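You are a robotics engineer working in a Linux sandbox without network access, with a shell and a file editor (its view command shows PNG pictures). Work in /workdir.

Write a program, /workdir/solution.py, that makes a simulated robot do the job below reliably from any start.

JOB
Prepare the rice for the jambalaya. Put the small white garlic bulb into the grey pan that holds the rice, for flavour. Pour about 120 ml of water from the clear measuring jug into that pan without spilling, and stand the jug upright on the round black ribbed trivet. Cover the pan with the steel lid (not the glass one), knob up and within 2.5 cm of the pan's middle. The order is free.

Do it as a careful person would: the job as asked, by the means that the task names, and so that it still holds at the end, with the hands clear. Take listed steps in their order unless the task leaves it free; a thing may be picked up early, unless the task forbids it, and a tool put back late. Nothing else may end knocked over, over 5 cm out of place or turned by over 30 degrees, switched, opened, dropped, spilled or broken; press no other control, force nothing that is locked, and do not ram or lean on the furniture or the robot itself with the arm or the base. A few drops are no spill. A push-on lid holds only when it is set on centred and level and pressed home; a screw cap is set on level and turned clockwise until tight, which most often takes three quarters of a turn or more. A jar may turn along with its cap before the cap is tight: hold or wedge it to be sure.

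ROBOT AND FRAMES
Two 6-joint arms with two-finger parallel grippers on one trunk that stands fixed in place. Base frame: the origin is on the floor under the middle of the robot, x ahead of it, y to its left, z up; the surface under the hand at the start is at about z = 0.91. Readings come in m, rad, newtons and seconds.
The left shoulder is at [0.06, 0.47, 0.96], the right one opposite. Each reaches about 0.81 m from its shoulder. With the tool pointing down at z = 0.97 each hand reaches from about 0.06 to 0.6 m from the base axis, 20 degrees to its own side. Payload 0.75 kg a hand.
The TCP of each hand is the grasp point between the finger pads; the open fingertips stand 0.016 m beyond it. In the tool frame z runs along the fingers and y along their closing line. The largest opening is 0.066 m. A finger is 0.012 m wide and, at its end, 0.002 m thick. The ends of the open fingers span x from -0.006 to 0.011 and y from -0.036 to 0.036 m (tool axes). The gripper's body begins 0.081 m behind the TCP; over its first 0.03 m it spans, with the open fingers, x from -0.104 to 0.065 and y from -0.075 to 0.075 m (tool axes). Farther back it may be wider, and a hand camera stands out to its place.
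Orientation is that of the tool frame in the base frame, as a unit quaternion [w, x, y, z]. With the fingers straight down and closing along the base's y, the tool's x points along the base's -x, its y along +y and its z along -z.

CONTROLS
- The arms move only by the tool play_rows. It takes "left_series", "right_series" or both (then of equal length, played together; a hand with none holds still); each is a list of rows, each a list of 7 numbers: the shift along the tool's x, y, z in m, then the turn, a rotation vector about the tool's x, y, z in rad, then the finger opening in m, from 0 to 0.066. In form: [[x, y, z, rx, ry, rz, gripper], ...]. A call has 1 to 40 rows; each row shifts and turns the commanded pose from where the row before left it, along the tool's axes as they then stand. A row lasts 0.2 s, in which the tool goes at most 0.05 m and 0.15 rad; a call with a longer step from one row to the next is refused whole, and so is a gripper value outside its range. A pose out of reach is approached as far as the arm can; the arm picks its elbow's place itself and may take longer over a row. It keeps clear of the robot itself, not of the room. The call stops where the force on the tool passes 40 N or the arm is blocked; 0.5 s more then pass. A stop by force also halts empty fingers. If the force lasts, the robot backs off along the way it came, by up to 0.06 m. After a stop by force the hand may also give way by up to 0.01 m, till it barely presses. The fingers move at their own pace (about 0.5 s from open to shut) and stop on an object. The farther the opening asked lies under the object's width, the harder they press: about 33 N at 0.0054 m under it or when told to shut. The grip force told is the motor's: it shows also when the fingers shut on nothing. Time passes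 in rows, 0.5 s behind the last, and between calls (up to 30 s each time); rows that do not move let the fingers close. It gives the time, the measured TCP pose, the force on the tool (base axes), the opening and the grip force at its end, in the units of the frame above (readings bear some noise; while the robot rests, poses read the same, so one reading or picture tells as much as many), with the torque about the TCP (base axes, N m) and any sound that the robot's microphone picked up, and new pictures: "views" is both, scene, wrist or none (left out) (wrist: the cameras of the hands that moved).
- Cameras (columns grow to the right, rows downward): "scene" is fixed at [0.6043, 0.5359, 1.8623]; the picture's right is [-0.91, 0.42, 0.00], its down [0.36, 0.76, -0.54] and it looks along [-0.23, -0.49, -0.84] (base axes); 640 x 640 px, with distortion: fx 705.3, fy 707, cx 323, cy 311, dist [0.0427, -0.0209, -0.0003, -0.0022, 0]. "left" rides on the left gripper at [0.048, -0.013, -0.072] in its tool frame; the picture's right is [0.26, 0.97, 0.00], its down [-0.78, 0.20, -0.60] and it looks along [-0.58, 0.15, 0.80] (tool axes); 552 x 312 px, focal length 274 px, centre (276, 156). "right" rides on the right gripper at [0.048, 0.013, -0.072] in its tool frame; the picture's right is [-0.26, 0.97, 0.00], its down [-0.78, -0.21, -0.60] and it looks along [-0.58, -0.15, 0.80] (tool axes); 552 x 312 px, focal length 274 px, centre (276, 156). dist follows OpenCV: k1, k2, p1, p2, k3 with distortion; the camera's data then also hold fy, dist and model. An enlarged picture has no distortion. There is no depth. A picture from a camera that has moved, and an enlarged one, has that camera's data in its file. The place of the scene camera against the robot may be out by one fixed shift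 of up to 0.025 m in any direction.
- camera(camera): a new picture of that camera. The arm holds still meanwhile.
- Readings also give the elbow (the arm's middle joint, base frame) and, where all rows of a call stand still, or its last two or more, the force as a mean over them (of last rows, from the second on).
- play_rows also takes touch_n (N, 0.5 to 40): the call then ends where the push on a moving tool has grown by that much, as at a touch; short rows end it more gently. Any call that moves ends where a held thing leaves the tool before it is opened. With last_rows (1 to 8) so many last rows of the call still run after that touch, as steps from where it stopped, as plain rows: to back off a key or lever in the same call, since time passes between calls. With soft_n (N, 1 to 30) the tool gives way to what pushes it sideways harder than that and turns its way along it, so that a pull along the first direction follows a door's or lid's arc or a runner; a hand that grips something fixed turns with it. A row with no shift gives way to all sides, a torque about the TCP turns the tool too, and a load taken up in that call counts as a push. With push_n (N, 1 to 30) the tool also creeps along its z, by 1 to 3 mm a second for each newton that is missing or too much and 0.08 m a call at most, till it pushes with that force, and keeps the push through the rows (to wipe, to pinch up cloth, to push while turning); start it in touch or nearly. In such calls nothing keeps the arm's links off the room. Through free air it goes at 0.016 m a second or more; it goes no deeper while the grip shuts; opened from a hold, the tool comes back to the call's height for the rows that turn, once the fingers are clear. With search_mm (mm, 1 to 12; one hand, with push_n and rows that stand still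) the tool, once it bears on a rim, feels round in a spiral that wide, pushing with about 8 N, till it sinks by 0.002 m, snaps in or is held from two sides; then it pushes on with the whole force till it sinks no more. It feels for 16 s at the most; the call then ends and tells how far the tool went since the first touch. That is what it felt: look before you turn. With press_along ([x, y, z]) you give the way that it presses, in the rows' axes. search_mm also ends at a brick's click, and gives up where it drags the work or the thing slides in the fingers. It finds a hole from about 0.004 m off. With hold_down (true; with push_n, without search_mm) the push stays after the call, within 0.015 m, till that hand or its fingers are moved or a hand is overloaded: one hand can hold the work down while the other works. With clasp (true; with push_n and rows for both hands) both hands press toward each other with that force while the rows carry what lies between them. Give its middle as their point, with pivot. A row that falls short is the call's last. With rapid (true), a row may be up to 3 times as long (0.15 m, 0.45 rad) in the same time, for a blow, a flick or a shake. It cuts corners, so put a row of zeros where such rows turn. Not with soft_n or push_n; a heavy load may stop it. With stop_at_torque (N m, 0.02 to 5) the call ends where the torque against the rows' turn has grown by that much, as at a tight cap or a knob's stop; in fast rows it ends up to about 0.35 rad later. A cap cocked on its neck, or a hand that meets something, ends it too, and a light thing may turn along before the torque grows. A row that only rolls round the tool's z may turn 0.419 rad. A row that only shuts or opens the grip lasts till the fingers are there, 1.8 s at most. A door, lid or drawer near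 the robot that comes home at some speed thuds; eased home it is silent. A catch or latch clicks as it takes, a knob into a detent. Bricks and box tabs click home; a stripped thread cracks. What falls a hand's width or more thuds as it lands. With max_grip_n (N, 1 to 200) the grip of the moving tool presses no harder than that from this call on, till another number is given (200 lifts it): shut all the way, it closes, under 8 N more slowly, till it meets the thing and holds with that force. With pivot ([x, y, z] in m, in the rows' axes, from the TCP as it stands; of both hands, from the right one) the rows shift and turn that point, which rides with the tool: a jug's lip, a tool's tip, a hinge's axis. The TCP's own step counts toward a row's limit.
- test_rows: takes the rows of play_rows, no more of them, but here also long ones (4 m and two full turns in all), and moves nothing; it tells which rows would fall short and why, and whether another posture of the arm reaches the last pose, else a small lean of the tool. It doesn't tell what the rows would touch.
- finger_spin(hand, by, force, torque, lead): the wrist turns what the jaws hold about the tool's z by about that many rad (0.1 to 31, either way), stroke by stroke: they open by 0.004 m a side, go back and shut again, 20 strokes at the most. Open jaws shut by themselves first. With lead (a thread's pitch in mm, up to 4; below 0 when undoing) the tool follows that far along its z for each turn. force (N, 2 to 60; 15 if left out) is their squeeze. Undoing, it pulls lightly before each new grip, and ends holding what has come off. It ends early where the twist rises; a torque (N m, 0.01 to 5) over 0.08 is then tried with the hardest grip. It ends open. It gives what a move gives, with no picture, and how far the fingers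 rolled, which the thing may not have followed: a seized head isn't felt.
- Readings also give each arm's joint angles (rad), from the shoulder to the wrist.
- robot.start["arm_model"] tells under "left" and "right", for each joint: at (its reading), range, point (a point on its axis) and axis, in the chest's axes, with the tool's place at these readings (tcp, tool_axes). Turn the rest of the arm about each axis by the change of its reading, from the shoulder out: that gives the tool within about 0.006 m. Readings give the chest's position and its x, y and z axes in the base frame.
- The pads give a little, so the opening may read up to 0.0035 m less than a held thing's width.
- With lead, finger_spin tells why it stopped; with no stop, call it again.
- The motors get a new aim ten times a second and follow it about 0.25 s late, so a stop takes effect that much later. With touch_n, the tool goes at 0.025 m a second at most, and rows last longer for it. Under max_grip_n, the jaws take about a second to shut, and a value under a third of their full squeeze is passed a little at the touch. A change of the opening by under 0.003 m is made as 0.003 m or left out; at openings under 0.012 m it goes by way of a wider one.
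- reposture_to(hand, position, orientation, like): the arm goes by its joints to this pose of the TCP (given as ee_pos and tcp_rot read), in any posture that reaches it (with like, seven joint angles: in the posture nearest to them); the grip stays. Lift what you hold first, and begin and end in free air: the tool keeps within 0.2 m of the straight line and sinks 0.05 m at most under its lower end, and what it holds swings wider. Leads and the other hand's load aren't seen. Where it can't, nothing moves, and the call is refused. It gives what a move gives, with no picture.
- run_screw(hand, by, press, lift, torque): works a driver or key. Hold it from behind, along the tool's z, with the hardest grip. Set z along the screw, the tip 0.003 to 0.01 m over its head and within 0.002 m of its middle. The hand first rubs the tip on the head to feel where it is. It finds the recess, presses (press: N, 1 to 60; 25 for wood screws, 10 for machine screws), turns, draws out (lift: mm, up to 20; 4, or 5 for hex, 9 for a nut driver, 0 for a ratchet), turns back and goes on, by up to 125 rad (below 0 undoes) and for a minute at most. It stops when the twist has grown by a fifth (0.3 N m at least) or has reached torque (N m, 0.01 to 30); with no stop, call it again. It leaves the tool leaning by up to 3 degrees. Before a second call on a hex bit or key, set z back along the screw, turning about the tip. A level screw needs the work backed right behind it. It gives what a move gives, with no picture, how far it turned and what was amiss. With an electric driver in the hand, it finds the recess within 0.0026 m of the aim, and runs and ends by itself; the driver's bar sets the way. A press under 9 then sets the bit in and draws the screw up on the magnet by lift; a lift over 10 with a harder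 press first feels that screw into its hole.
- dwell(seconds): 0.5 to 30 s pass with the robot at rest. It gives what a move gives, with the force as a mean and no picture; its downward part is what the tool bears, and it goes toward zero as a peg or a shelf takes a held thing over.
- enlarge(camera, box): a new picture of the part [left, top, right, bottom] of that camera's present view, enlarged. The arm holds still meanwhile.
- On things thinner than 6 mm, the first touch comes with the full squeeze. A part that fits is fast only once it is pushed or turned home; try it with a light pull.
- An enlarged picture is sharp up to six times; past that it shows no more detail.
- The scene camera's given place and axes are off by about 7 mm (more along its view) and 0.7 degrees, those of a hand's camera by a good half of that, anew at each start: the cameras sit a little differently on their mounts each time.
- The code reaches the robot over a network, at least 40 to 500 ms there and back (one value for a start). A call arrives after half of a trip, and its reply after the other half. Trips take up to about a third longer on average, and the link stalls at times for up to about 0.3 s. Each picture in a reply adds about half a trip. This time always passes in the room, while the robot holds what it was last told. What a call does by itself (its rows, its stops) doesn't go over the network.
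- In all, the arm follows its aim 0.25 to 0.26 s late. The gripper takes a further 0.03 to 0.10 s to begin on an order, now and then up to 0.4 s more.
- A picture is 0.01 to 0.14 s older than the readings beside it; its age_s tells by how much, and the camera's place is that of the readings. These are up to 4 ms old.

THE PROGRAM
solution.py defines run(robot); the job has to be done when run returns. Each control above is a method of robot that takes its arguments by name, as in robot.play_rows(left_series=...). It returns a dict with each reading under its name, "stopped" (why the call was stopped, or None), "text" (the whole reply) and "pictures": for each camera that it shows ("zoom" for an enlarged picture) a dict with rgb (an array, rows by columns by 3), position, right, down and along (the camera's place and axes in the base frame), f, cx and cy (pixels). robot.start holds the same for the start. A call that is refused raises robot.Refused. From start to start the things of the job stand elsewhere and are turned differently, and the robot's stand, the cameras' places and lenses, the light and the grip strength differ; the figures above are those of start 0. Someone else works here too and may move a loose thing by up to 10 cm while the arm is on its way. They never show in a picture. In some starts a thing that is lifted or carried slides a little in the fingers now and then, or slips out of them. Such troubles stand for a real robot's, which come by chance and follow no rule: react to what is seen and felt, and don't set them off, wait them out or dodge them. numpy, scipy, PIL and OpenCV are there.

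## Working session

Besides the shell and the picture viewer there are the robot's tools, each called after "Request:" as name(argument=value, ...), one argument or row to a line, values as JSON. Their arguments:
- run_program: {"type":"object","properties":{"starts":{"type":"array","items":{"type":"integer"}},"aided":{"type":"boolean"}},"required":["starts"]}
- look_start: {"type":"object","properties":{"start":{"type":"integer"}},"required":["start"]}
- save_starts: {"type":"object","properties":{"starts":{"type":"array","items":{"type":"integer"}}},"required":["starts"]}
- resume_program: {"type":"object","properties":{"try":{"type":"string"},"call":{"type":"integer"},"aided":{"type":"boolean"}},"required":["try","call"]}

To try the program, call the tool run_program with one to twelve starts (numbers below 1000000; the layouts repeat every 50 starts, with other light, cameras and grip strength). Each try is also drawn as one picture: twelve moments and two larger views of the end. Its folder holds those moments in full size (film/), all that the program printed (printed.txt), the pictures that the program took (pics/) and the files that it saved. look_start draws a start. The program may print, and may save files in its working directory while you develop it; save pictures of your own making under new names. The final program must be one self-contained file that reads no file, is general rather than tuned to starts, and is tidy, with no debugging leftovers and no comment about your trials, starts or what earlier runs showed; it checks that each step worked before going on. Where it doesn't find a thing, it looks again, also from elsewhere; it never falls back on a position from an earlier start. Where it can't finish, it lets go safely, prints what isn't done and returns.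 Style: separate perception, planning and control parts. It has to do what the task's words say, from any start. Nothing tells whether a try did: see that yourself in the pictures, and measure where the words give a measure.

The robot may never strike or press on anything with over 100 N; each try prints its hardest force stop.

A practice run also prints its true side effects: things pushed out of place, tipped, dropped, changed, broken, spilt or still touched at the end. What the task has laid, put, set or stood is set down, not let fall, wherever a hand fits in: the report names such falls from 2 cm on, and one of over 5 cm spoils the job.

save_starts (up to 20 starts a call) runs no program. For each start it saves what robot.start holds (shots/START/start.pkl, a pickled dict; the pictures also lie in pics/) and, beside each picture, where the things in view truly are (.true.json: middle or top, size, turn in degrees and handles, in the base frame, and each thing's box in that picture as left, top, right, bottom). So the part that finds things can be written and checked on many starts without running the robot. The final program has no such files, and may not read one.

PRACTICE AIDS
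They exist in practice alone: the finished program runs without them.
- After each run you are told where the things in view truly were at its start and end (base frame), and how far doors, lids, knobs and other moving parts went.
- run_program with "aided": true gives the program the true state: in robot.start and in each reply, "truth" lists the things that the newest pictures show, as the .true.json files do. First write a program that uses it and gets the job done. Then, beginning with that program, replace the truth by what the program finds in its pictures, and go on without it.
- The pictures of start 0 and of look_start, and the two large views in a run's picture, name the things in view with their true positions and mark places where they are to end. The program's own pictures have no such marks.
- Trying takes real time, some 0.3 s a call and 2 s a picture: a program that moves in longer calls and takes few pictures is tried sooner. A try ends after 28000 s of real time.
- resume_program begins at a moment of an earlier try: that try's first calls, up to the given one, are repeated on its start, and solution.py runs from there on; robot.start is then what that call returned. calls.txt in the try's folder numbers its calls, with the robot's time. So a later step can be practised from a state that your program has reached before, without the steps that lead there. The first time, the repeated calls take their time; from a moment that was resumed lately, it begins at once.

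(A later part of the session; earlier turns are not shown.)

```bash
cd /workdir && cat src/p1_engine.py src/p2_shapes.py
```

```text
# ======================================================================================
# Perception: pictures and outline fitting
# ======================================================================================

GROUP = 4  # neighbouring outline points that are judged together


class View:
    """One picture, with the camera that took it."""

    def __init__(self, picture, camera=None):
        self.rgb = picture["rgb"].astype(np.float32)
        self.height, self.width = self.rgb.shape[:2]
        self.camera = camera or self.reported_camera(picture)
        self.focal = np.array([picture["f"], picture.get("fy", picture["f"])])
        self.centre = np.array([picture["cx"], picture["cy"]]) - 0.5
        self.distortion = picture.get("dist")
        self.usable = np.zeros((self.height, self.width), np.float32)
        self.usable[3:-3, 3:-3] = 1
        grey = self.rgb.mean(axis=2)
        red, green, blue = np.moveaxis(self.rgb, 2, 0)
        self.layers = {"light": np.log(grey + 25),
                       "teal": (0.75 * green + 0.25 * blue - red) / (grey + 40),
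                       "warm": (red - blue) / (grey + 40)}
        self.slopes = {}

    @staticmethod
    def reported_camera(picture):
        axes = np.column_stack([picture["right"], picture["down"], picture["along"]])
        return Pose(np.array(picture["position"], float), Rotation.from_matrix(axes).as_matrix())

    def project(self, points):
        local = (points - self.camera.at) @ self.camera.axes
        flat = local[..., :2] / np.maximum(local[..., 2:], 1e-3)
        if self.distortion is not None:
            k1, k2, p1, p2, k3 = self.distortion
            x, y = np.moveaxis(np.clip(flat, -1.2, 1.2), -1, 0)
            r2 = x * x + y * y
            gain = r2 * (k1 + r2 * (k2 + r2 * k3))
            flat = flat + np.stack([x * gain + 2 * p1 * x * y + p2 * (r2 + 2 * x * x),
                                    y * gain + 2 * p2 * x * y + p1 * (r2 + 2 * y * y)], axis=-1)
        return flat * self.focal + self.centre

    def place_of(self, pixel, height):
        """Where the ray through a pixel passes a height."""
        ray = self.camera.axes @ [*((pixel - self.centre) / self.focal), 1.0]
        return self.camera.at + ray * (height - self.camera.at[2]) / min(ray[2], -1e-3)

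    def pixels_per_metre(self, point):
        return self.focal[0] / max((point - self.camera.at) @ self.camera.axes[:, 2], 0.02)

    @staticmethod
    def sample(image, pixels):
        rows = pixels.reshape(-1, pixels.shape[-2], 2).astype(np.float32)
        parts = [cv2.remap(image, rows[i:i + 30000], None, cv2.INTER_LINEAR) for i in range(0, len(rows), 30000)]
        return np.concatenate(parts).reshape(pixels.shape[:-1] + image.shape[2:])

    def shows(self, pixels):
        return self.sample(self.usable, pixels) > 0.99

    def frames(self, points, margin):
        """Which points lie in the picture or within a margin around it."""
        pixels, size = self.project(points), np.array([self.width, self.height])
        return (np.abs(pixels - size / 2) < size / 2 + margin).all(axis=-1)

    def hide(self, points):
        """Ignore the part of the picture that a convex body covers."""
        ahead = points[(points - self.camera.at) @ self.camera.axes[:, 2] > 0.01]
        if len(ahead) > 2:
            hull = cv2.convexHull(np.clip(self.project(ahead), -5000, 5000).round().astype(np.int32))
            cv2.fillConvexPoly(self.usable, hull, 0)
            cv2.polylines(self.usable, [hull], True, 0, 7)

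    def slope(self, layer, blur, pixels, normals):
        """First and second derivative of a layer across an outline, in units of the blur."""
        if (layer, blur) not in self.slopes:
            smooth = cv2.GaussianBlur(self.layers[layer], (0, 0), blur)
            dy, dx = np.gradient(smooth)
            xx = cv2.Sobel(smooth, -1, 2, 0, ksize=1)
            yy = cv2.Sobel(smooth, -1, 0, 2, ksize=1)
            self.slopes[layer, blur] = (np.dstack([dx, dy]) * (2.5 * blur),
                                        np.dstack([xx, np.gradient(dx, axis=0), yy]) * (2.5 * blur ** 2))
        first, second = (self.sample(image, pixels) for image in self.slopes[layer, blur])
        nx, ny = normals[..., 0], normals[..., 1]
        return (first[..., 0] * nx + first[..., 1] * ny,
                second[..., 0] * nx * nx + 2 * second[..., 1] * nx * ny + second[..., 2] * ny * ny)

    def contrast(self, kind, blur, pixels, normals, pool=lambda values: values):
        """How well the picture shows an edge of this kind; 1 is just distinct."""
        step, bend = map(pool, self.slope("light", blur, pixels, normals))
        if kind == "dark inside":
            return np.maximum(step, 0) / 0.2
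        if kind == "step":
            return np.abs(step) / 0.06
        if kind == "glint":
            return np.maximum(-bend, 0) / 0.03
        if kind == "glass":
            return np.hypot(step, bend) / 0.03
        if kind == "water":
            fading = -pool(self.slope("teal", blur, pixels, normals)[0])
            return np.maximum(fading / 0.02 + np.minimum(np.abs(step), 0.15) / 0.15, 0)
        fading = -pool(self.slope("warm", blur, pixels, normals)[0])
        return np.maximum(fading / 0.03 + np.minimum(np.abs(step), 0.3) / 0.2, 0)


def clarity(contrast):
    return contrast ** 2 / (1 + contrast ** 2)


def outward(pixels):
    """Normals of a pictured curve; they point out of a circle that runs anticlockwise seen from above."""
    tangent = np.gradient(pixels, axis=-2)
    tangent /= np.linalg.norm(tangent, axis=-1, keepdims=True) + 1e-9
    return np.stack([-tangent[..., 1], tangent[..., 0]], axis=-1)


def match(view, curves, blur, shifts, rotations=np.eye(3), stride=GROUP):
    """Mean clarity of an outline, given as (kind, points) pairs, in each of many places."""
    total, shown, count = 0, 0, 0
    for kind, points in curves:
        pixels = view.project(points[::stride] @ np.swapaxes(rotations, -1, -2) + shifts[:, None])
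        visible = view.shows(pixels)
        total = total + (clarity(view.contrast(kind, blur, pixels, outward(pixels))) * visible).sum(axis=1)
        shown = shown + visible.sum(axis=1)
        count += pixels.shape[1]
    return total / np.maximum(shown, 0.6 * count)


def peaks(places, scores, apart, count):
    """The best places that lie apart from each other."""
    scores, found = scores.copy(), []
    for _ in range(min(count, len(scores))):
        best = np.argmax(scores)
        if scores[best] > 0:
            found.append(places[best])
        scores[np.linalg.norm(places - places[best], axis=1) < apart] = 0
    return found


def nearest_edges(view, kind, pixels, normals, reach, blur):
    """For each group of outline points: how far across it the best edge lies, and its clarity."""
    across = np.arange(-np.ceil(2 * reach + 1), np.ceil(2 * reach + 1) + 0.1, 0.5 * blur)
    probes = pixels[:, None] + normals[:, None] * across[:, None]

    def pool(values):
        return values.reshape(-1, GROUP, len(across)).mean(axis=1)

    contrast = view.contrast(kind, blur, probes, normals[:, None], pool)
    visible = pool(view.shows(probes)) == 1
    left, middle, right = contrast[:, :-2], contrast[:, 1:-1], contrast[:, 2:]
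    summit = (middle > left) & (middle >= right) & visible[:, 1:-1]
    merit = summit * middle / (2 + middle) * np.exp(-0.5 * (across[1:-1] / reach) ** 2)
    chosen = np.arange(len(merit)), merit.argmax(axis=1)
    left, middle, right = left[chosen], middle[chosen], right[chosen]
    fine = np.clip(0.5 * (right - left) / np.maximum(2 * middle - left - right, 1e-9), -0.5, 0.5)
    in_sight = visible[:, len(across) // 2]
    return across[1:-1][chosen[1]] + fine * 0.5 * blur, clarity(middle) * summit[chosen] * in_sight, in_sight


@dataclass
class Sighting:
    pose: Pose
    support: float  # the share of the visible outline that lies on clear edges
    shown: float  # the share of the outline that is in the picture
    snugness: float  # like the support, but counting only edges that lie right on the outline

    @property
    def merit(self):
        return self.support * min(1.0, self.shown / 0.6)

    def beats(self, least):
        """Whether the support is enough; the less is shown, the more it takes."""
        return self.shown > 0.15 and self.support > least + 0.3 * max(0.6 - self.shown, 0)


def fit_outline(view, curves, pose, spread, reach, slack=1.0, pivot=None):
    """Shift and turn a rigid outline, given in its own frame, until it lies on edges of the picture.

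    spread tells how far it is expected from pose (three shifts, three turns), reach how many
    pixels off it may begin, and slack how many it may stay off for want of a perfect model.
    """
    points = np.concatenate([curve for _, curve in curves])
    ends = np.cumsum([len(curve) for _, curve in curves])[:-1]
    pivot = pose(points.mean(axis=0)) if pivot is None else pivot
    spread, offset = np.asarray(spread, float), np.zeros(6)

    def placed(offset):
        return pose.turned(turn(offset[3:] * spread[3:]), pivot).shifted(offset[:3] * spread[:3])

    for width in [*np.geomspace(max(reach, 1.5 * slack), 1.5 * slack, 6), 1.5 * slack]:
        pixels = view.project(placed(offset)(points))
        parts = np.split(pixels, ends)
        normals = [outward(part) for part in parts]
        edges = [nearest_edges(view, kind, part, normal, width, 2.0 if width > 4 else 1.0)
                 for (kind, _), part, normal in zip(curves, parts, normals)]
        gaps, weights, seen = (np.concatenate(part) for part in zip(*edges))
        moves = np.stack([view.project(placed(offset + 0.01 * axis)(points)) - pixels for axis in np.eye(6)])
        jacobian = (moves * np.concatenate(normals)).sum(axis=2).reshape(6, -1, GROUP).mean(axis=2).T / 0.01
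        step, noise = np.zeros(6), 0.6 * width
        for _ in range(5):
            trust = weights / (1 + ((gaps - jacobian @ step) / noise) ** 2) ** 2 / noise ** 2
            information = jacobian.T @ (jacobian * trust[:, None]) + np.eye(6)
            step = np.linalg.solve(information, jacobian.T @ (trust * gaps) - offset)
        offset += step
    shares, misfit = weights / max(seen.sum(), 1), np.abs(gaps) / slack
    return Sighting(placed(offset), shares @ (misfit < 1.5), seen.mean(), shares @ np.exp(-misfit ** 2))


# ======================================================================================
# Perception: the things of the job
# ======================================================================================
# Each outline is given in the thing's own frame (origin under its middle, z up) as seen
# from an eye in that frame. The jug's x points from its axis to its handle.

PAN_HEIGHT, PAN_MOUTH, PAN_FLANGE, PAN_FLOOR = 0.104, 0.0828, 0.0965, 0.007
LID_RADIUS, LID_EDGE, KNOB_RADIUS, KNOB_UNDERSIDE, KNOB_TOP = 0.091, 0.0088, 0.0186, 0.0452, 0.0525
TRIVET_RADIUS, TRIVET_HEIGHT = 0.09, 0.018
GARLIC_RADIUS, GARLIC_WAIST = 0.0268, 0.018
JUG_HEIGHT, JUG_FLOOR = 0.1445, 0.002
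JUG_LIP = np.array([-0.071, 0.0, JUG_HEIGHT])
JUG_MARKS = np.array([JUG_FLOOR, 0.0186, 0.0348, 0.0506, 0.0656, 0.0798, 0.0938, 0.1073, 0.1203])
ML_PER_MARK = 125


def circle(radius, height, count=192, middle=np.pi, span=2 * np.pi):
    angles = middle + span * ((np.arange(count) + 0.5) / count - 0.5)
    return np.column_stack([radius * np.cos(angles), radius * np.sin(angles), np.full(count, height)])


def line(a, b, count):
    return np.linspace(np.asarray(a, float), np.asarray(b, float), count)


def flanks(kind, eye, heights, radii):
    """The two side edges of a body of revolution."""
    slope = np.gradient(radii, heights)
    half = np.arccos(np.clip((radii + slope * (eye[2] - heights)) / np.hypot(eye[0], eye[1]), -1, 1))
    edges = []
    for side in (1, -1):
        angles = bearing(eye) + side * half
        edges.append((kind, np.column_stack([radii * np.cos(angles), radii * np.sin(angles), heights])[::side]))
    return edges


def steepness(eye, height):
    return np.arctan2(eye[2] - height, np.hypot(eye[0], eye[1]))


def pan_outline(eye):
    curves = [("dark inside", circle(PAN_MOUTH, PAN_HEIGHT)), ("step", circle(PAN_FLANGE, PAN_HEIGHT, 128))]
    if steepness(eye, 0.03) < rad(62):
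        curves.append(("step", circle(0.084, 0.0303, 48, bearing(eye), 1.8)))
    return curves


def knob_outline(eye):
    near = bearing(eye)
    curves = [("dark inside", circle(KNOB_RADIUS, KNOB_TOP, 48, near + np.pi, np.pi))]
    if steepness(eye, 0.04) > rad(68):
        return curves + [("dark inside", circle(KNOB_RADIUS, KNOB_UNDERSIDE, 48, near, np.pi))]
    curves += [("dark inside", circle(KNOB_RADIUS, KNOB_UNDERSIDE, 16, near + side * 1.1, 0.9)) for side in (1, -1)]
    if steepness(eye, 0.04) < rad(42):
        curves += flanks("dark inside", eye, np.linspace(0.026, 0.031, 8), np.full(8, 0.0104))
    return curves


def lid_outline(eye):
    return [("step", circle(LID_RADIUS, LID_EDGE))] + knob_outline(eye)


def trivet_outline(eye):
    return [("dark inside", circle(TRIVET_RADIUS, 0.0155, 96, bearing(eye) + np.pi, np.pi)),
            ("dark inside", circle(TRIVET_RADIUS, 0.0114, 96, bearing(eye), np.pi))]


def garlic_outline(eye):
    """The edge of a squat ellipsoid, without the part where the stem sticks out."""
    size = np.array([GARLIC_RADIUS, GARLIC_RADIUS, GARLIC_WAIST + 0.001])
    sight = (eye - UP * GARLIC_WAIST) / size
    inset = 1 / max(np.linalg.norm(sight), 1.5)
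    across = unit(np.cross(UP, sight + [1e-6, 0, 0]))
    axes = np.column_stack([across, np.cross(unit(sight), across), unit(sight)])
    span = 2 * np.pi - (0.9 if steepness(eye, GARLIC_WAIST) < rad(55) else 0)
    ring = circle(np.sqrt(1 - inset ** 2), inset, 96, -np.pi / 2, span)
    return [("warm", ring @ axes.T * size + UP * GARLIC_WAIST)]


def handle_middle(height):
    return np.array([0.0928 + 0.04 * height, 0.0, height])


def jug_rim():
    rim = circle(1.0, JUG_HEIGHT, 224)
    rim[:, :2] *= (0.0592 + 0.0117 * np.exp(-(np.arctan2(rim[:, 1], -rim[:, 0]) / 0.3) ** 2))[:, None]
    return rim


def jug_body(eye):
    heights = np.linspace(0.012, 0.11, 48)
    return flanks("glass", eye, heights, 0.0508 + 0.0673 * heights) + [
        ("glass", circle(0.051, -0.0005, 48, bearing(eye), 2.0))]


def jug_handle(eye):
    across = np.cross(UP, unit((eye - handle_middle(0.08)) * [1, 1, 0]))
    size = np.array([0.0063, 0.0104, 0.0])
    edge = size ** 2 * across / np.linalg.norm(size * across)
    return [("glass", line(handle_middle(0.04), handle_middle(0.115), 40) + side * edge) for side in (1, -1)]


def jug_outline(eye):
    return [("glint", jug_rim())] + jug_body(eye) + jug_handle(eye)


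def round_rim(_eye):
    return [("glint", circle(0.0592, JUG_HEIGHT))]


def jug_without_heading(eye):
    return round_rim(eye) + jug_body(eye)


def water_edge(levels, up):
    """Where water surfaces with this upward direction meet the jug's wall."""
    ring, levels = circle(1.0, 0.0), np.asarray(levels)[..., None]
    dip = -(ring @ up) / up[2]
    radii = (0.0483 + 0.0673 * levels) / (1 - 0.0673 * dip)
    return ring * radii[..., None] + UP * (levels + radii * dip)[..., None]


def water_outline(eye, level, up):
    return [("water", water_edge(level, up)), ("glass", circle(0.0486, 0.0015, 48, bearing(eye), 2.0))]


def volume_at(level):
    return np.interp(level, JUG_MARKS, ML_PER_MARK * np.arange(len(JUG_MARKS)))


def level_of(volume):
    return np.interp(volume, ML_PER_MARK * np.arange(len(JUG_MARKS)), JUG_MARKS)


def finger_corners(opening, side, depth):
    """The four corners of a finger's section at this tool z."""
    back = 0.016 - depth
    inner, outer = side * (opening / 2 + 0.0004 + 0.1 * back), side * (opening / 2 + 0.0024 + 0.42 * back)
    near, far = 0.008 + 0.21 * back, -0.0016 - 0.35 * back
    return np.array([[near, outer, depth], [near, inner, depth], [far, inner, depth], [far, outer, depth]])


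def finger_outline(opening):
    curves = []
    for side in (1, -1):
        tip, root = finger_corners(opening, side, 0.016), finger_corners(opening, side, -0.008)
        for a, b, count in [(root[0], tip[0], 48), (tip[1], tip[2], 16), (tip[2], root[2], 32)]:
            curves.append(("dark inside", line(a, b, count + 4)[2:-2][::side]))
    return curves


def hand_blocks(opening):
    """The convex parts of a hand in the tool frame, each as the four corners of two opposite faces."""
    def bar(section, half_width):
        return np.array([[[x, y, z] for x, z in section] for y in (-half_width, half_width)])

    def box(low, high, front, back, half_width):
        return bar([(low, front), (high, front), (high, back), (low, back)], half_width)

    blocks = [box(-0.022, 0.022, -0.081, -0.113, 0.075), box(0.03, 0.065, -0.075, -0.111, 0.03),
              box(-0.033, 0.033, -0.113, -0.23, 0.033), box(-0.072, -0.033, -0.115, -0.145, 0.015),
              bar([(-0.062, -0.112), (-0.102, -0.094), (-0.113, -0.118), (-0.072, -0.137)], 0.022)]
    for side in (1, -1):
        tip, knuckle = finger_corners(opening, side, 0.016), finger_corners(opening, side, -0.035)
        root = knuckle + [[0, 0, -0.046], [0, 0, -0.046], [-0.004, 0, -0.046], [-0.004, 0, -0.046]]
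        blocks += [np.array([tip, knuckle]), np.array([knuckle, root])]
    return blocks
```

```bash
cd /workdir && cat src/p3_find.py src/p4_world.py
```

```text
def colour_of(view, points):
    """Median colour of those points that the picture shows."""
    pixels = view.project(points)
    visible = view.shows(pixels)
    return np.median(view.sample(view.rgb, pixels)[visible], axis=0) + 1 if visible.sum() > 5 else None


def disc(radius, height):
    return np.concatenate([circle(radius * share, height, 24) for share in (0.35, 0.7, 1.0)])


def tint(view, inside, around):
    """Colour of some points as a multiple of the colour of their surroundings."""
    inner, outer = colour_of(view, inside), colour_of(view, around)
    return np.ones(3) if inner is None or outer is None else inner / outer


def looks_like_pan(view, pose):
    return tint(view, pose(circle(0.075, PAN_HEIGHT)), pose(circle(0.09, PAN_HEIGHT))).mean() < 0.7


def looks_like_lid(view, pose):
    return tint(view, pose(disc(0.015, KNOB_TOP - 0.003)), pose(circle(0.05, 0.02))).mean() < 0.8


def looks_like_trivet(view, pose):
    return tint(view, pose(circle(0.086, 0.016)), pose(circle(0.115, 0.0))).mean() < 0.8


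def looks_like_garlic(view, pose):
    red, green, blue = tint(view, pose(disc(0.016, 0.022)), pose(circle(0.05, 0.0)))
    return green > 0.6 and 1.02 < red / blue < 1.6 and red > 0.99 * green


def garlic_shows_in(view, pan):
    """Whether a smooth, light patch that is redder than the grey rim lies within the pan's mouth."""
    rim = colour_of(view, pan(circle(0.09, PAN_HEIGHT)))
    if rim is None:
        return False
    mouth = np.zeros((view.height, view.width), np.uint8)
    cv2.fillConvexPoly(mouth, view.project(pan(circle(0.078, PAN_HEIGHT, 48))).round().astype(np.int32), 1)
    red, green, _ = np.moveaxis(cv2.GaussianBlur(view.rgb, (0, 0), 2) / rim, 2, 0)
    light = view.layers["light"]
    grain = cv2.GaussianBlur(np.abs(light - cv2.GaussianBlur(light, (0, 0), 2)), (0, 0), 2)
    patch = (mouth > 0) & (red > 1.04 * green) & (green > 0.5) & (grain < 0.06)
    return np.sqrt(patch.sum()) / view.pixels_per_metre(pan.at) > 0.014


@dataclass(frozen=True)
class Cylinder:
    x: float
    y: float
    radius: float
    top: float
    bottom: float = 0.0
    hollow: float = -1.0  # the inner radius of a tube


@dataclass(frozen=True, eq=False)
class Shape:
    name: str
    outline: callable
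    slack: float  # by how much the real outline may differ from this one
    bulk: tuple  # cylinders that enclose it, the widest first
    colour_test: callable = None
    most_blur: float = 4.0  # in pixels, that its edges stand

    @property
    def radius(self):
        return self.bulk[0].radius

    @property
    def height(self):
        return max(part.top for part in self.bulk)

    @cached_property
    def hull(self):
        return np.concatenate([circle(part.radius, z, 8 + int(200 * part.radius)) + [part.x, part.y, 0]
                               for part in self.bulk
                               for z in np.linspace(part.bottom, part.top, 2 + int((part.top - part.bottom) / 0.02))])

    def curves(self, view, pose):
        return self.outline(pose.inverse()(view.camera.at))

    def plausible(self, view, pose):
        return self.colour_test is None or self.colour_test(view, pose)


JUG_BULK = (Cylinder(0, 0, 0.06, JUG_HEIGHT, 0.09), Cylinder(0, 0, 0.0555, 0.075),
            Cylinder(-0.058, 0, 0.013, JUG_HEIGHT, 0.135), Cylinder(0.094, 0, 0.011, 0.137, 0.03))
JUG = Shape("jug", jug_outline, 0.0003, JUG_BULK)
JUG_BODY = Shape("jug", jug_without_heading, 0.0003, JUG_BULK)
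JUG_RIM = Shape("jug", round_rim, 0.0004, JUG_BULK, most_blur=1.5)
PAN = Shape("pan", pan_outline, 0.0007, (Cylinder(0, 0, PAN_FLANGE, PAN_HEIGHT, hollow=PAN_MOUTH),), looks_like_pan)
LID = Shape("steel lid", lid_outline, 0.0005,
            (Cylinder(0, 0, LID_RADIUS, 0.012), Cylinder(0, 0, KNOB_RADIUS, 0.054)), looks_like_lid)
TRIVET = Shape("trivet", trivet_outline, 0.0008, (Cylinder(0, 0, TRIVET_RADIUS, TRIVET_HEIGHT),), looks_like_trivet)
GARLIC = Shape("garlic", garlic_outline, 0.0013,
               (Cylinder(0, 0, GARLIC_RADIUS, 0.03, 0.008), Cylinder(0, 0, 0.014, 0.051)), looks_like_garlic)


def rough_scores(view, shape, pose, across, vertical):
    """Shifts of the pose within a flat box, spaced to suit the picture, and how well each fits."""
    middle = pose(UP * shape.height / 2)
    ray, distance = unit(middle - view.camera.at), np.linalg.norm(middle - view.camera.at)
    scale = view.focal[0] / distance
    blur = float(np.clip(round(shape.radius * scale / 20) / 2 + 0.5, 1.5, shape.most_blur))
    step = 1.5 * blur / scale
    side = unit(np.cross(ray, UP + [1e-3, 0, 0]))
    axes = np.array([side, np.cross(ray, side), ray])
    limits = np.array([across, across, vertical])
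    steps = [step, step, min(step * distance / shape.radius, vertical / max(abs(ray[2]), 0.1))]
    ticks = [np.arange(-np.ceil(size / each), np.ceil(size / each) + 1) * each
             for size, each in zip(np.abs(axes) @ limits, steps)]
    shifts = np.stack(np.meshgrid(*ticks), axis=-1).reshape(-1, 3) @ axes
    shifts = shifts[(np.abs(shifts) <= limits).all(axis=1)]
    shifts = shifts[view.frames(middle + shifts, shape.radius * scale)]
    if not len(shifts):
        return shifts, np.zeros(0)
    curves = [(kind, pose(points)) for kind, points in shape.curves(view, pose)]
    return shifts, match(view, curves, blur, shifts)


def likely_poses(view, shape, guesses, across, vertical, count):
    """The most promising poses in boxes around one or more guesses of the same orientation."""
    rough = [rough_scores(view, shape, guess, across, vertical) for guess in guesses]
    places = np.concatenate([guess.at + shifts for guess, (shifts, _) in zip(guesses, rough)])
    scores = np.concatenate([scores for _, scores in rough])
    return [Pose(at, guesses[0].axes) for at in peaks(places, scores, 0.4 * shape.radius, count)]


def refine(view, shape, pose, tilt, twist=1e-4, shift=(0.01, 0.01, 0.01)):
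    """Fit a thing that is nearly in place; tilt and twist tell how far its orientation may be off."""
    scale = view.pixels_per_metre(pose(UP * shape.height / 2))
    slack = max(1.0, shape.slack * scale)
    spread = [*shift, tilt, tilt, twist]
    reach = 3 + shape.radius * scale * (0.04 + 0.7 * tilt)
    first = fit_outline(view, shape.curves(view, pose), pose, spread, reach, slack)
    return fit_outline(view, shape.curves(view, first.pose), first.pose, np.multiply(spread, 0.3), 2.5, slack)


def best_of(sightings, least):
    best = max(sightings, key=lambda each: each.snugness * min(each.shown, 0.6), default=None)
    return best if best and best.beats(least) else None


def locate(view, shape, guess, across, vertical, tilt, least=0.45, swing=np.pi):
    """The best sighting of a thing in a box around a guess, or None; swing is how far a jug may be turned."""
    if shape is JUG:
        rim = locate(view, JUG_RIM, guess, across, vertical, tilt, 0.2)
        jug = rim and with_heading(view, rim.pose, swing, 0.2)
        return jug and best_of(snuggest_jug(view, jug.pose), least)
    leans = [np.zeros(3)]
    if tilt > 0.04:
        leans += [tilt * level_direction(angle) for angle in rad(np.arange(0, 360, 60))]
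    guesses = [guess.turned(turn(lean), guess(UP * shape.height / 2)) for lean in leans]
    shift = np.minimum([across, across, vertical], 0.02) / 2
    sightings = [refine(view, shape, pose, min(tilt, 0.04), shift=shift)
                 for each in guesses for pose in likely_poses(view, shape, [each], across, vertical, 2)]
    return best_of(sightings, least)


def with_heading(view, body, swing=np.pi, least=0.45):
    """The whole jug, given its round body: spout and handle are tried at every heading within a swing."""
    poses = [body @ Pose(np.zeros(3), yawed(angle)) for angle in np.arange(-swing, swing, rad(2))]
    scores = []
    for pose in poses:
        curves = [("glint", jug_rim()[92:132])] + jug_handle(pose.inverse()(view.camera.at))
        scores.append(match(view, curves, 1.5, pose.at[None], pose.axes, stride=2)[0])
    headings = peaks(np.array([pose.axes[:, 0] for pose in poses]), np.array(scores) + 1e-6, 0.15, 4)
    turned = [body @ Pose(np.zeros(3), yawed(bearing(body.axes.T @ heading))) for heading in headings]
    return best_of([refine(view, JUG, pose, 0.01, 0.04, [0.002] * 3) for pose in turned], least)


def with_water(view, start):
    """The jug and its water fitted together."""
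    pose = fit_outline(view, JUG.curves(view, start), start, [0.003] * 3 + [0.005, 0.005, 0.03], 4).pose
    eye, level = pose.inverse()(view.camera.at), level_of(water_in(view, pose, step=0.0004))
    curves = jug_outline(eye) + water_outline(eye, level, pose.axes.T @ UP)
    return fit_outline(view, curves, pose, [0.003] * 3 + [0.007, 0.007, 0.02], 3)


def snuggest_jug(view, jug):
    """Glass shows many edges side by side, so the fit is begun from several depths and leans."""
    sightings = []
    for depths, nods in [((-0.03, -0.015, 0, 0.015, 0.03), (-1.3, 0, 1.3)), ((-0.009, 0, 0.009), (-0.9, 0.9))]:
        top = jug(UP * JUG_HEIGHT)
        ray = unit(top - view.camera.at)
        sightings += [with_water(view, jug.turned(turn(nod * unit(np.cross(ray, UP))), top).shifted(depth * ray))
                      for depth in depths for nod in rad(nods)]
        jug = max(sightings, key=lambda each: each.snugness).pose
    return sightings


def register(view, things, tcp, angle):
    """The motion that lays several things, all together, on the picture of a hand that may be turned by an angle."""
    curves = [(kind, pose(points)) for shape, pose in things.items() for kind, points in shape.curves(view, pose)]
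    curves = [(kind, points) for kind, points in curves if view.frames(points, 0).mean() > 0.15]
    if not curves:
        return None
    ticks = np.linspace(-angle, angle, 2 * int(angle / rad(2)) * 2 + 1)
    swings = np.stack(np.meshgrid(ticks, ticks, ticks[::2]), axis=-1).reshape(-1, 3) @ view.camera.axes.T
    rotations = Rotation.from_rotvec(swings).as_matrix()
    scores = match(view, curves, 3.0, tcp - rotations @ tcp, rotations)
    sightings = []
    for swing in peaks(swings, scores, rad(3), 4):
        rough = Pose(tcp - turn(swing) @ tcp, turn(swing))
        first = fit_outline(view, curves, rough, [0.005] * 3 + [0.02] * 3, 9, 2.0, tcp)
        sightings.append(fit_outline(view, curves, first.pose, [0.002] * 3 + [0.007] * 3, 3, 1.5, tcp))
    best = best_of(sightings, 0.45)
    return best if best and best.shown > 0.25 else None


def water_in(view, jug, least=80, most=700, step=0.0001):
    """The volume of water in a nearly upright jug."""
    levels = np.arange(level_of(least), level_of(most), step)
    pixels = view.project(jug(water_edge(levels, jug.axes.T @ UP)))
    visible = view.shows(pixels)
    edges = clarity(view.contrast("water", 1.5, pixels, outward(pixels)) / 2) * visible
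    scores = edges.sum(axis=1) / np.maximum(visible.sum(axis=1), 0.5 * pixels.shape[1])
    return volume_at(levels[scores.argmax()])


def spice_jars(view):
    """The places of all round yellow patches the size of a jar's cap."""
    red, green, blue = np.moveaxis(cv2.GaussianBlur(view.rgb, (0, 0), 1.0), 2, 0)
    yellow = (green > 1.5 * blue + 15) & (green > 0.66 * red) & (green < 1.05 * red) & (view.usable > 0)
    _, _, stats, middles = cv2.connectedComponentsWithStats(yellow.astype(np.uint8))
    jars = []
    for (_, _, width, height, area), middle in zip(stats[1:], middles[1:]):
        place = view.place_of(middle, COUNTER + 0.098)
        if 0.02 < np.sqrt(area) / view.pixels_per_metre(place) < 0.055 and area > 0.4 * max(width, height) ** 2:
            jars.append(place)
    return jars


def camera_mount(picture, tool, opening):
    """The hand camera's pose in the tool frame, corrected by where it shows the fingers."""
    reported = tool.inverse() @ View.reported_camera(picture)
    view, curves = View(picture, reported), finger_outline(opening)
    shifts = np.mgrid[-12:13:1.5, -12:13:1.5, -8:9:4].reshape(3, -1).T / 1000
    rough = Pose(shifts[match(view, curves, 2.0, shifts).argmax()], np.eye(3))
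    fingers = fit_outline(view, curves, rough, [0.005] * 3 + [0.007] * 3, 6)
    return fingers.pose.inverse() @ reported if fingers.support > 0.5 else reported


CLEARLY_SEEN = 0.55  # a fit that is this snug is good enough to read the jug's scale by


class World:
    """Where the things stand. A thing that is in a hand has no entry."""

    def __init__(self):
        self.poses, self.clutter = {}, []
        self.water = None  # in the jug, when it last stood and was clearly seen

    def __getitem__(self, shape):
        return self.poses[shape]

    @property
    def lid_seat(self):
        return self[PAN].at + UP * (PAN_HEIGHT - LID_EDGE)

    @property
    def jug_seat(self):
        return self[TRIVET].at + UP * TRIVET_HEIGHT

    def obstacles(self, besides=None):
        """Cylinders with their tops measured from the counter."""
        return self.clutter + [
            Cylinder(*pose([part.x, part.y, 0])[:2], part.radius, part.top + pose.at[2] - COUNTER, hollow=part.hollow)
            for shape, pose in self.poses.items() if shape is not besides for part in shape.bulk]

    def has_room_for(self, shape, place):
        return all(level_distance(pose.at, place) > other.radius + shape.radius - 0.025
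                   for other, pose in self.poses.items() if other is not shape)

    def note_jars(self, view, radius):
        for place in spice_jars(view):
            known = any(level_distance(place, [jar.x, jar.y]) < 0.05 for jar in self.clutter)
            if not known and all(level_distance(place, pose.at) > shape.radius + 0.03 for shape, pose in self.poses.items()):
                self.clutter.append(Cylinder(place[0], place[1], radius, 0.106))

    def hide_others(self, view, shape, guess):
        """Ignore the pan where it stands in front of a thing on the counter, and the lid where it covers the pan."""
        if PAN in self.poses and guess.at[2] < COUNTER + 0.03 and level_distance(self[PAN].at, guess.at) > PAN_FLANGE:
            if shape is not PAN and level_distance(self[PAN].at, view.camera.at) < level_distance(guess.at, view.camera.at):
                view.hide(self[PAN](PAN.hull))
        if shape is PAN and LID in self.poses and self[LID].at[2] > COUNTER + PAN_HEIGHT / 2:
            view.hide(self[LID](LID.hull))

    def candidates(self, view, shape, vertical, tilt):
        """Sightings of a thing anywhere on the free counter, the likeliest first."""
        for other in (PAN, LID, TRIVET):
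            if other in self.poses and other is not shape:
                view.hide(self[other](other.hull))
        tiles = [Pose(np.array([x, y, COUNTER]), np.eye(3))
                 for x in (0.35, 0.55, 0.75) for y in (-0.5, -0.3, -0.1, 0.1, 0.3, 0.5)]
        poses = [pose for pose in likely_poses(view, shape, tiles, 0.1, vertical, 60)
                 if self.has_room_for(shape, pose.at) and shape.plausible(view, pose)]
        sightings = [refine(view, shape, pose, tilt) for pose in poses[:8]]
        return sorted((each for each in sightings if each.merit > 0.35), key=lambda each: -each.merit)


class SceneCamera:
    """Finds and measures things with the fixed camera. Its frame, once levelled, is the world's."""

    def __init__(self, robot, world, arms):
        self.robot, self.world, self.arms = robot, world, arms
        self.picture = robot.start["pictures"]["scene"]
        self.correction = None

    @property
    def eye(self):
        reported = np.array(self.picture["position"])
        return self.correction(reported) if self.correction else reported

    def view_of(self, picture, depth=np.inf):
        """A picture without those parts of the arms that are nearer than a depth."""
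        camera = View.reported_camera(picture)
        view = View(picture, self.correction @ camera if self.correction else camera)
        for arm in self.arms:
            for block in arm.blocks():
                if np.linalg.norm(block - self.eye, axis=1).min() < depth:
                    view.hide(block)
        return view

    def overview(self):
        self.picture = self.robot.camera(camera="scene")["pictures"]["scene"]
        return self.view_of(self.picture)

    def close_up(self, point, radius, depth=np.inf):
        whole = self.view_of(self.picture)
        half = int(np.clip(radius * whole.pixels_per_metre(point), 54, min(whole.width, whole.height) // 2))
        column, row = np.clip(whole.project(point), half, [whole.width - half, whole.height - half]).astype(int).tolist()
        box = [column - half, row - half, column + half, row + half]
        return self.view_of(self.robot.enlarge(camera="scene", box=box)["pictures"]["zoom"], depth)

    def look_at(self, shape, guess):
        middle = guess(UP * shape.height / 2)
        if shape is JUG:
            view = self.close_up(middle, 0.145, np.linalg.norm(guess(UP * JUG_HEIGHT) - self.eye))
        else:
            view = self.close_up(middle, shape.radius + 0.03)
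        self.world.hide_others(view, shape, guess)
        for arm in self.arms:
            if arm.load and arm.load.shape not in (shape, JUG):
                view.hide(arm.held(arm.load.shape.hull))
        return view

    def sight_held(self, shape, expected):
        """A view of a thing in a hand, and its sighting; it may have slid or turned in the fingers."""
        view = self.look_at(shape, expected)
        sightings = [locate(view, shape, expected, 0.022, 0.018, 0.045, swing=0.25)]
        if not (sightings[0] and sightings[0].snugness > CLEARLY_SEEN):
            sightings.append(locate(view, shape, expected, 0.045, 0.045, 0.1, swing=0.4))
        return view, best_of(filter(None, sightings), 0.45)

    def drift(self, shape):
        """How far a thing has moved from its known place: infinite if it is gone, and 0 if it is out of sight."""
        known = self.world[shape]
        view = self.look_at(shape, known)
        sighting = refine(view, shape, known, 0.005, 0.02 if shape is JUG else 1e-4, [0.004] * 3)
        if sighting.shown < 0.2:
            return 0.0
        if not sighting.beats(0.35):
            return np.inf
        return level_distance(self.on_level(sighting.pose, known.at[2]).at, known.at)

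    def confirm(self, shape, guess, least=0.5):
        """Take a close look at a thing that stands at about this place and at this height.

        If it is there, enter it in the world and give its pose as seen.
        """
        view = self.look_at(shape, guess)
        sighting = locate(view, shape, guess, 0.028, 0.012, 0.02, least)
        if not (sighting and shape.plausible(view, sighting.pose)):
            return None
        pose, height = (sighting.pose, guess.at[2]) if self.correction else (self.level_by(sighting.pose), COUNTER)
        self.world.poses[shape] = self.on_level(pose, height)
        if shape is JUG and sighting.snugness > CLEARLY_SEEN:
            self.world.water = water_in(view, pose)
        return pose

    def level_by(self, standing):
        """Correct the camera's pose so that a thing stands upright on the counter."""
        rotation = righting(standing.axes)
        foot = standing.at * [1, 1, 0] + UP * COUNTER
        self.correction = Pose(foot - rotation @ standing.at, rotation)
        return self.correction @ standing

    def on_level(self, pose, height):
        """A pose stood upright, and slid along the line of sight to a height."""
        ray = pose.at - self.eye
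        return Pose(pose.at + ray * (height - pose.at[2]) / ray[2], yawed(pose.yaw))

    def find(self, shape):
        """Look for a thing where it last was, then all over the picture, then all over it enlarged."""
        last = self.world.poses.pop(shape, None)
        if last and self.confirm(shape, last):
            return True
        spots = [np.array([x, y, COUNTER]) for y in (0.15, -0.15, 0.45, -0.45) for x in (0.4, 0.7)]
        if last:
            spots.sort(key=lambda spot: level_distance(spot, last.at))
        for spot in [None] + spots:
            view = self.overview() if spot is None else self.close_up(spot, 0.27)
            sought, vertical = JUG_BODY if shape is JUG else shape, 0.008 if self.correction else 0.03
            for candidate in self.world.candidates(view, sought, vertical, 0.012)[:3 if spot is None else 1]:
                height = COUNTER if self.correction else candidate.pose.at[2]
                if self.confirm(shape, self.on_level(candidate.pose, height)):
                    return True
        return False
```

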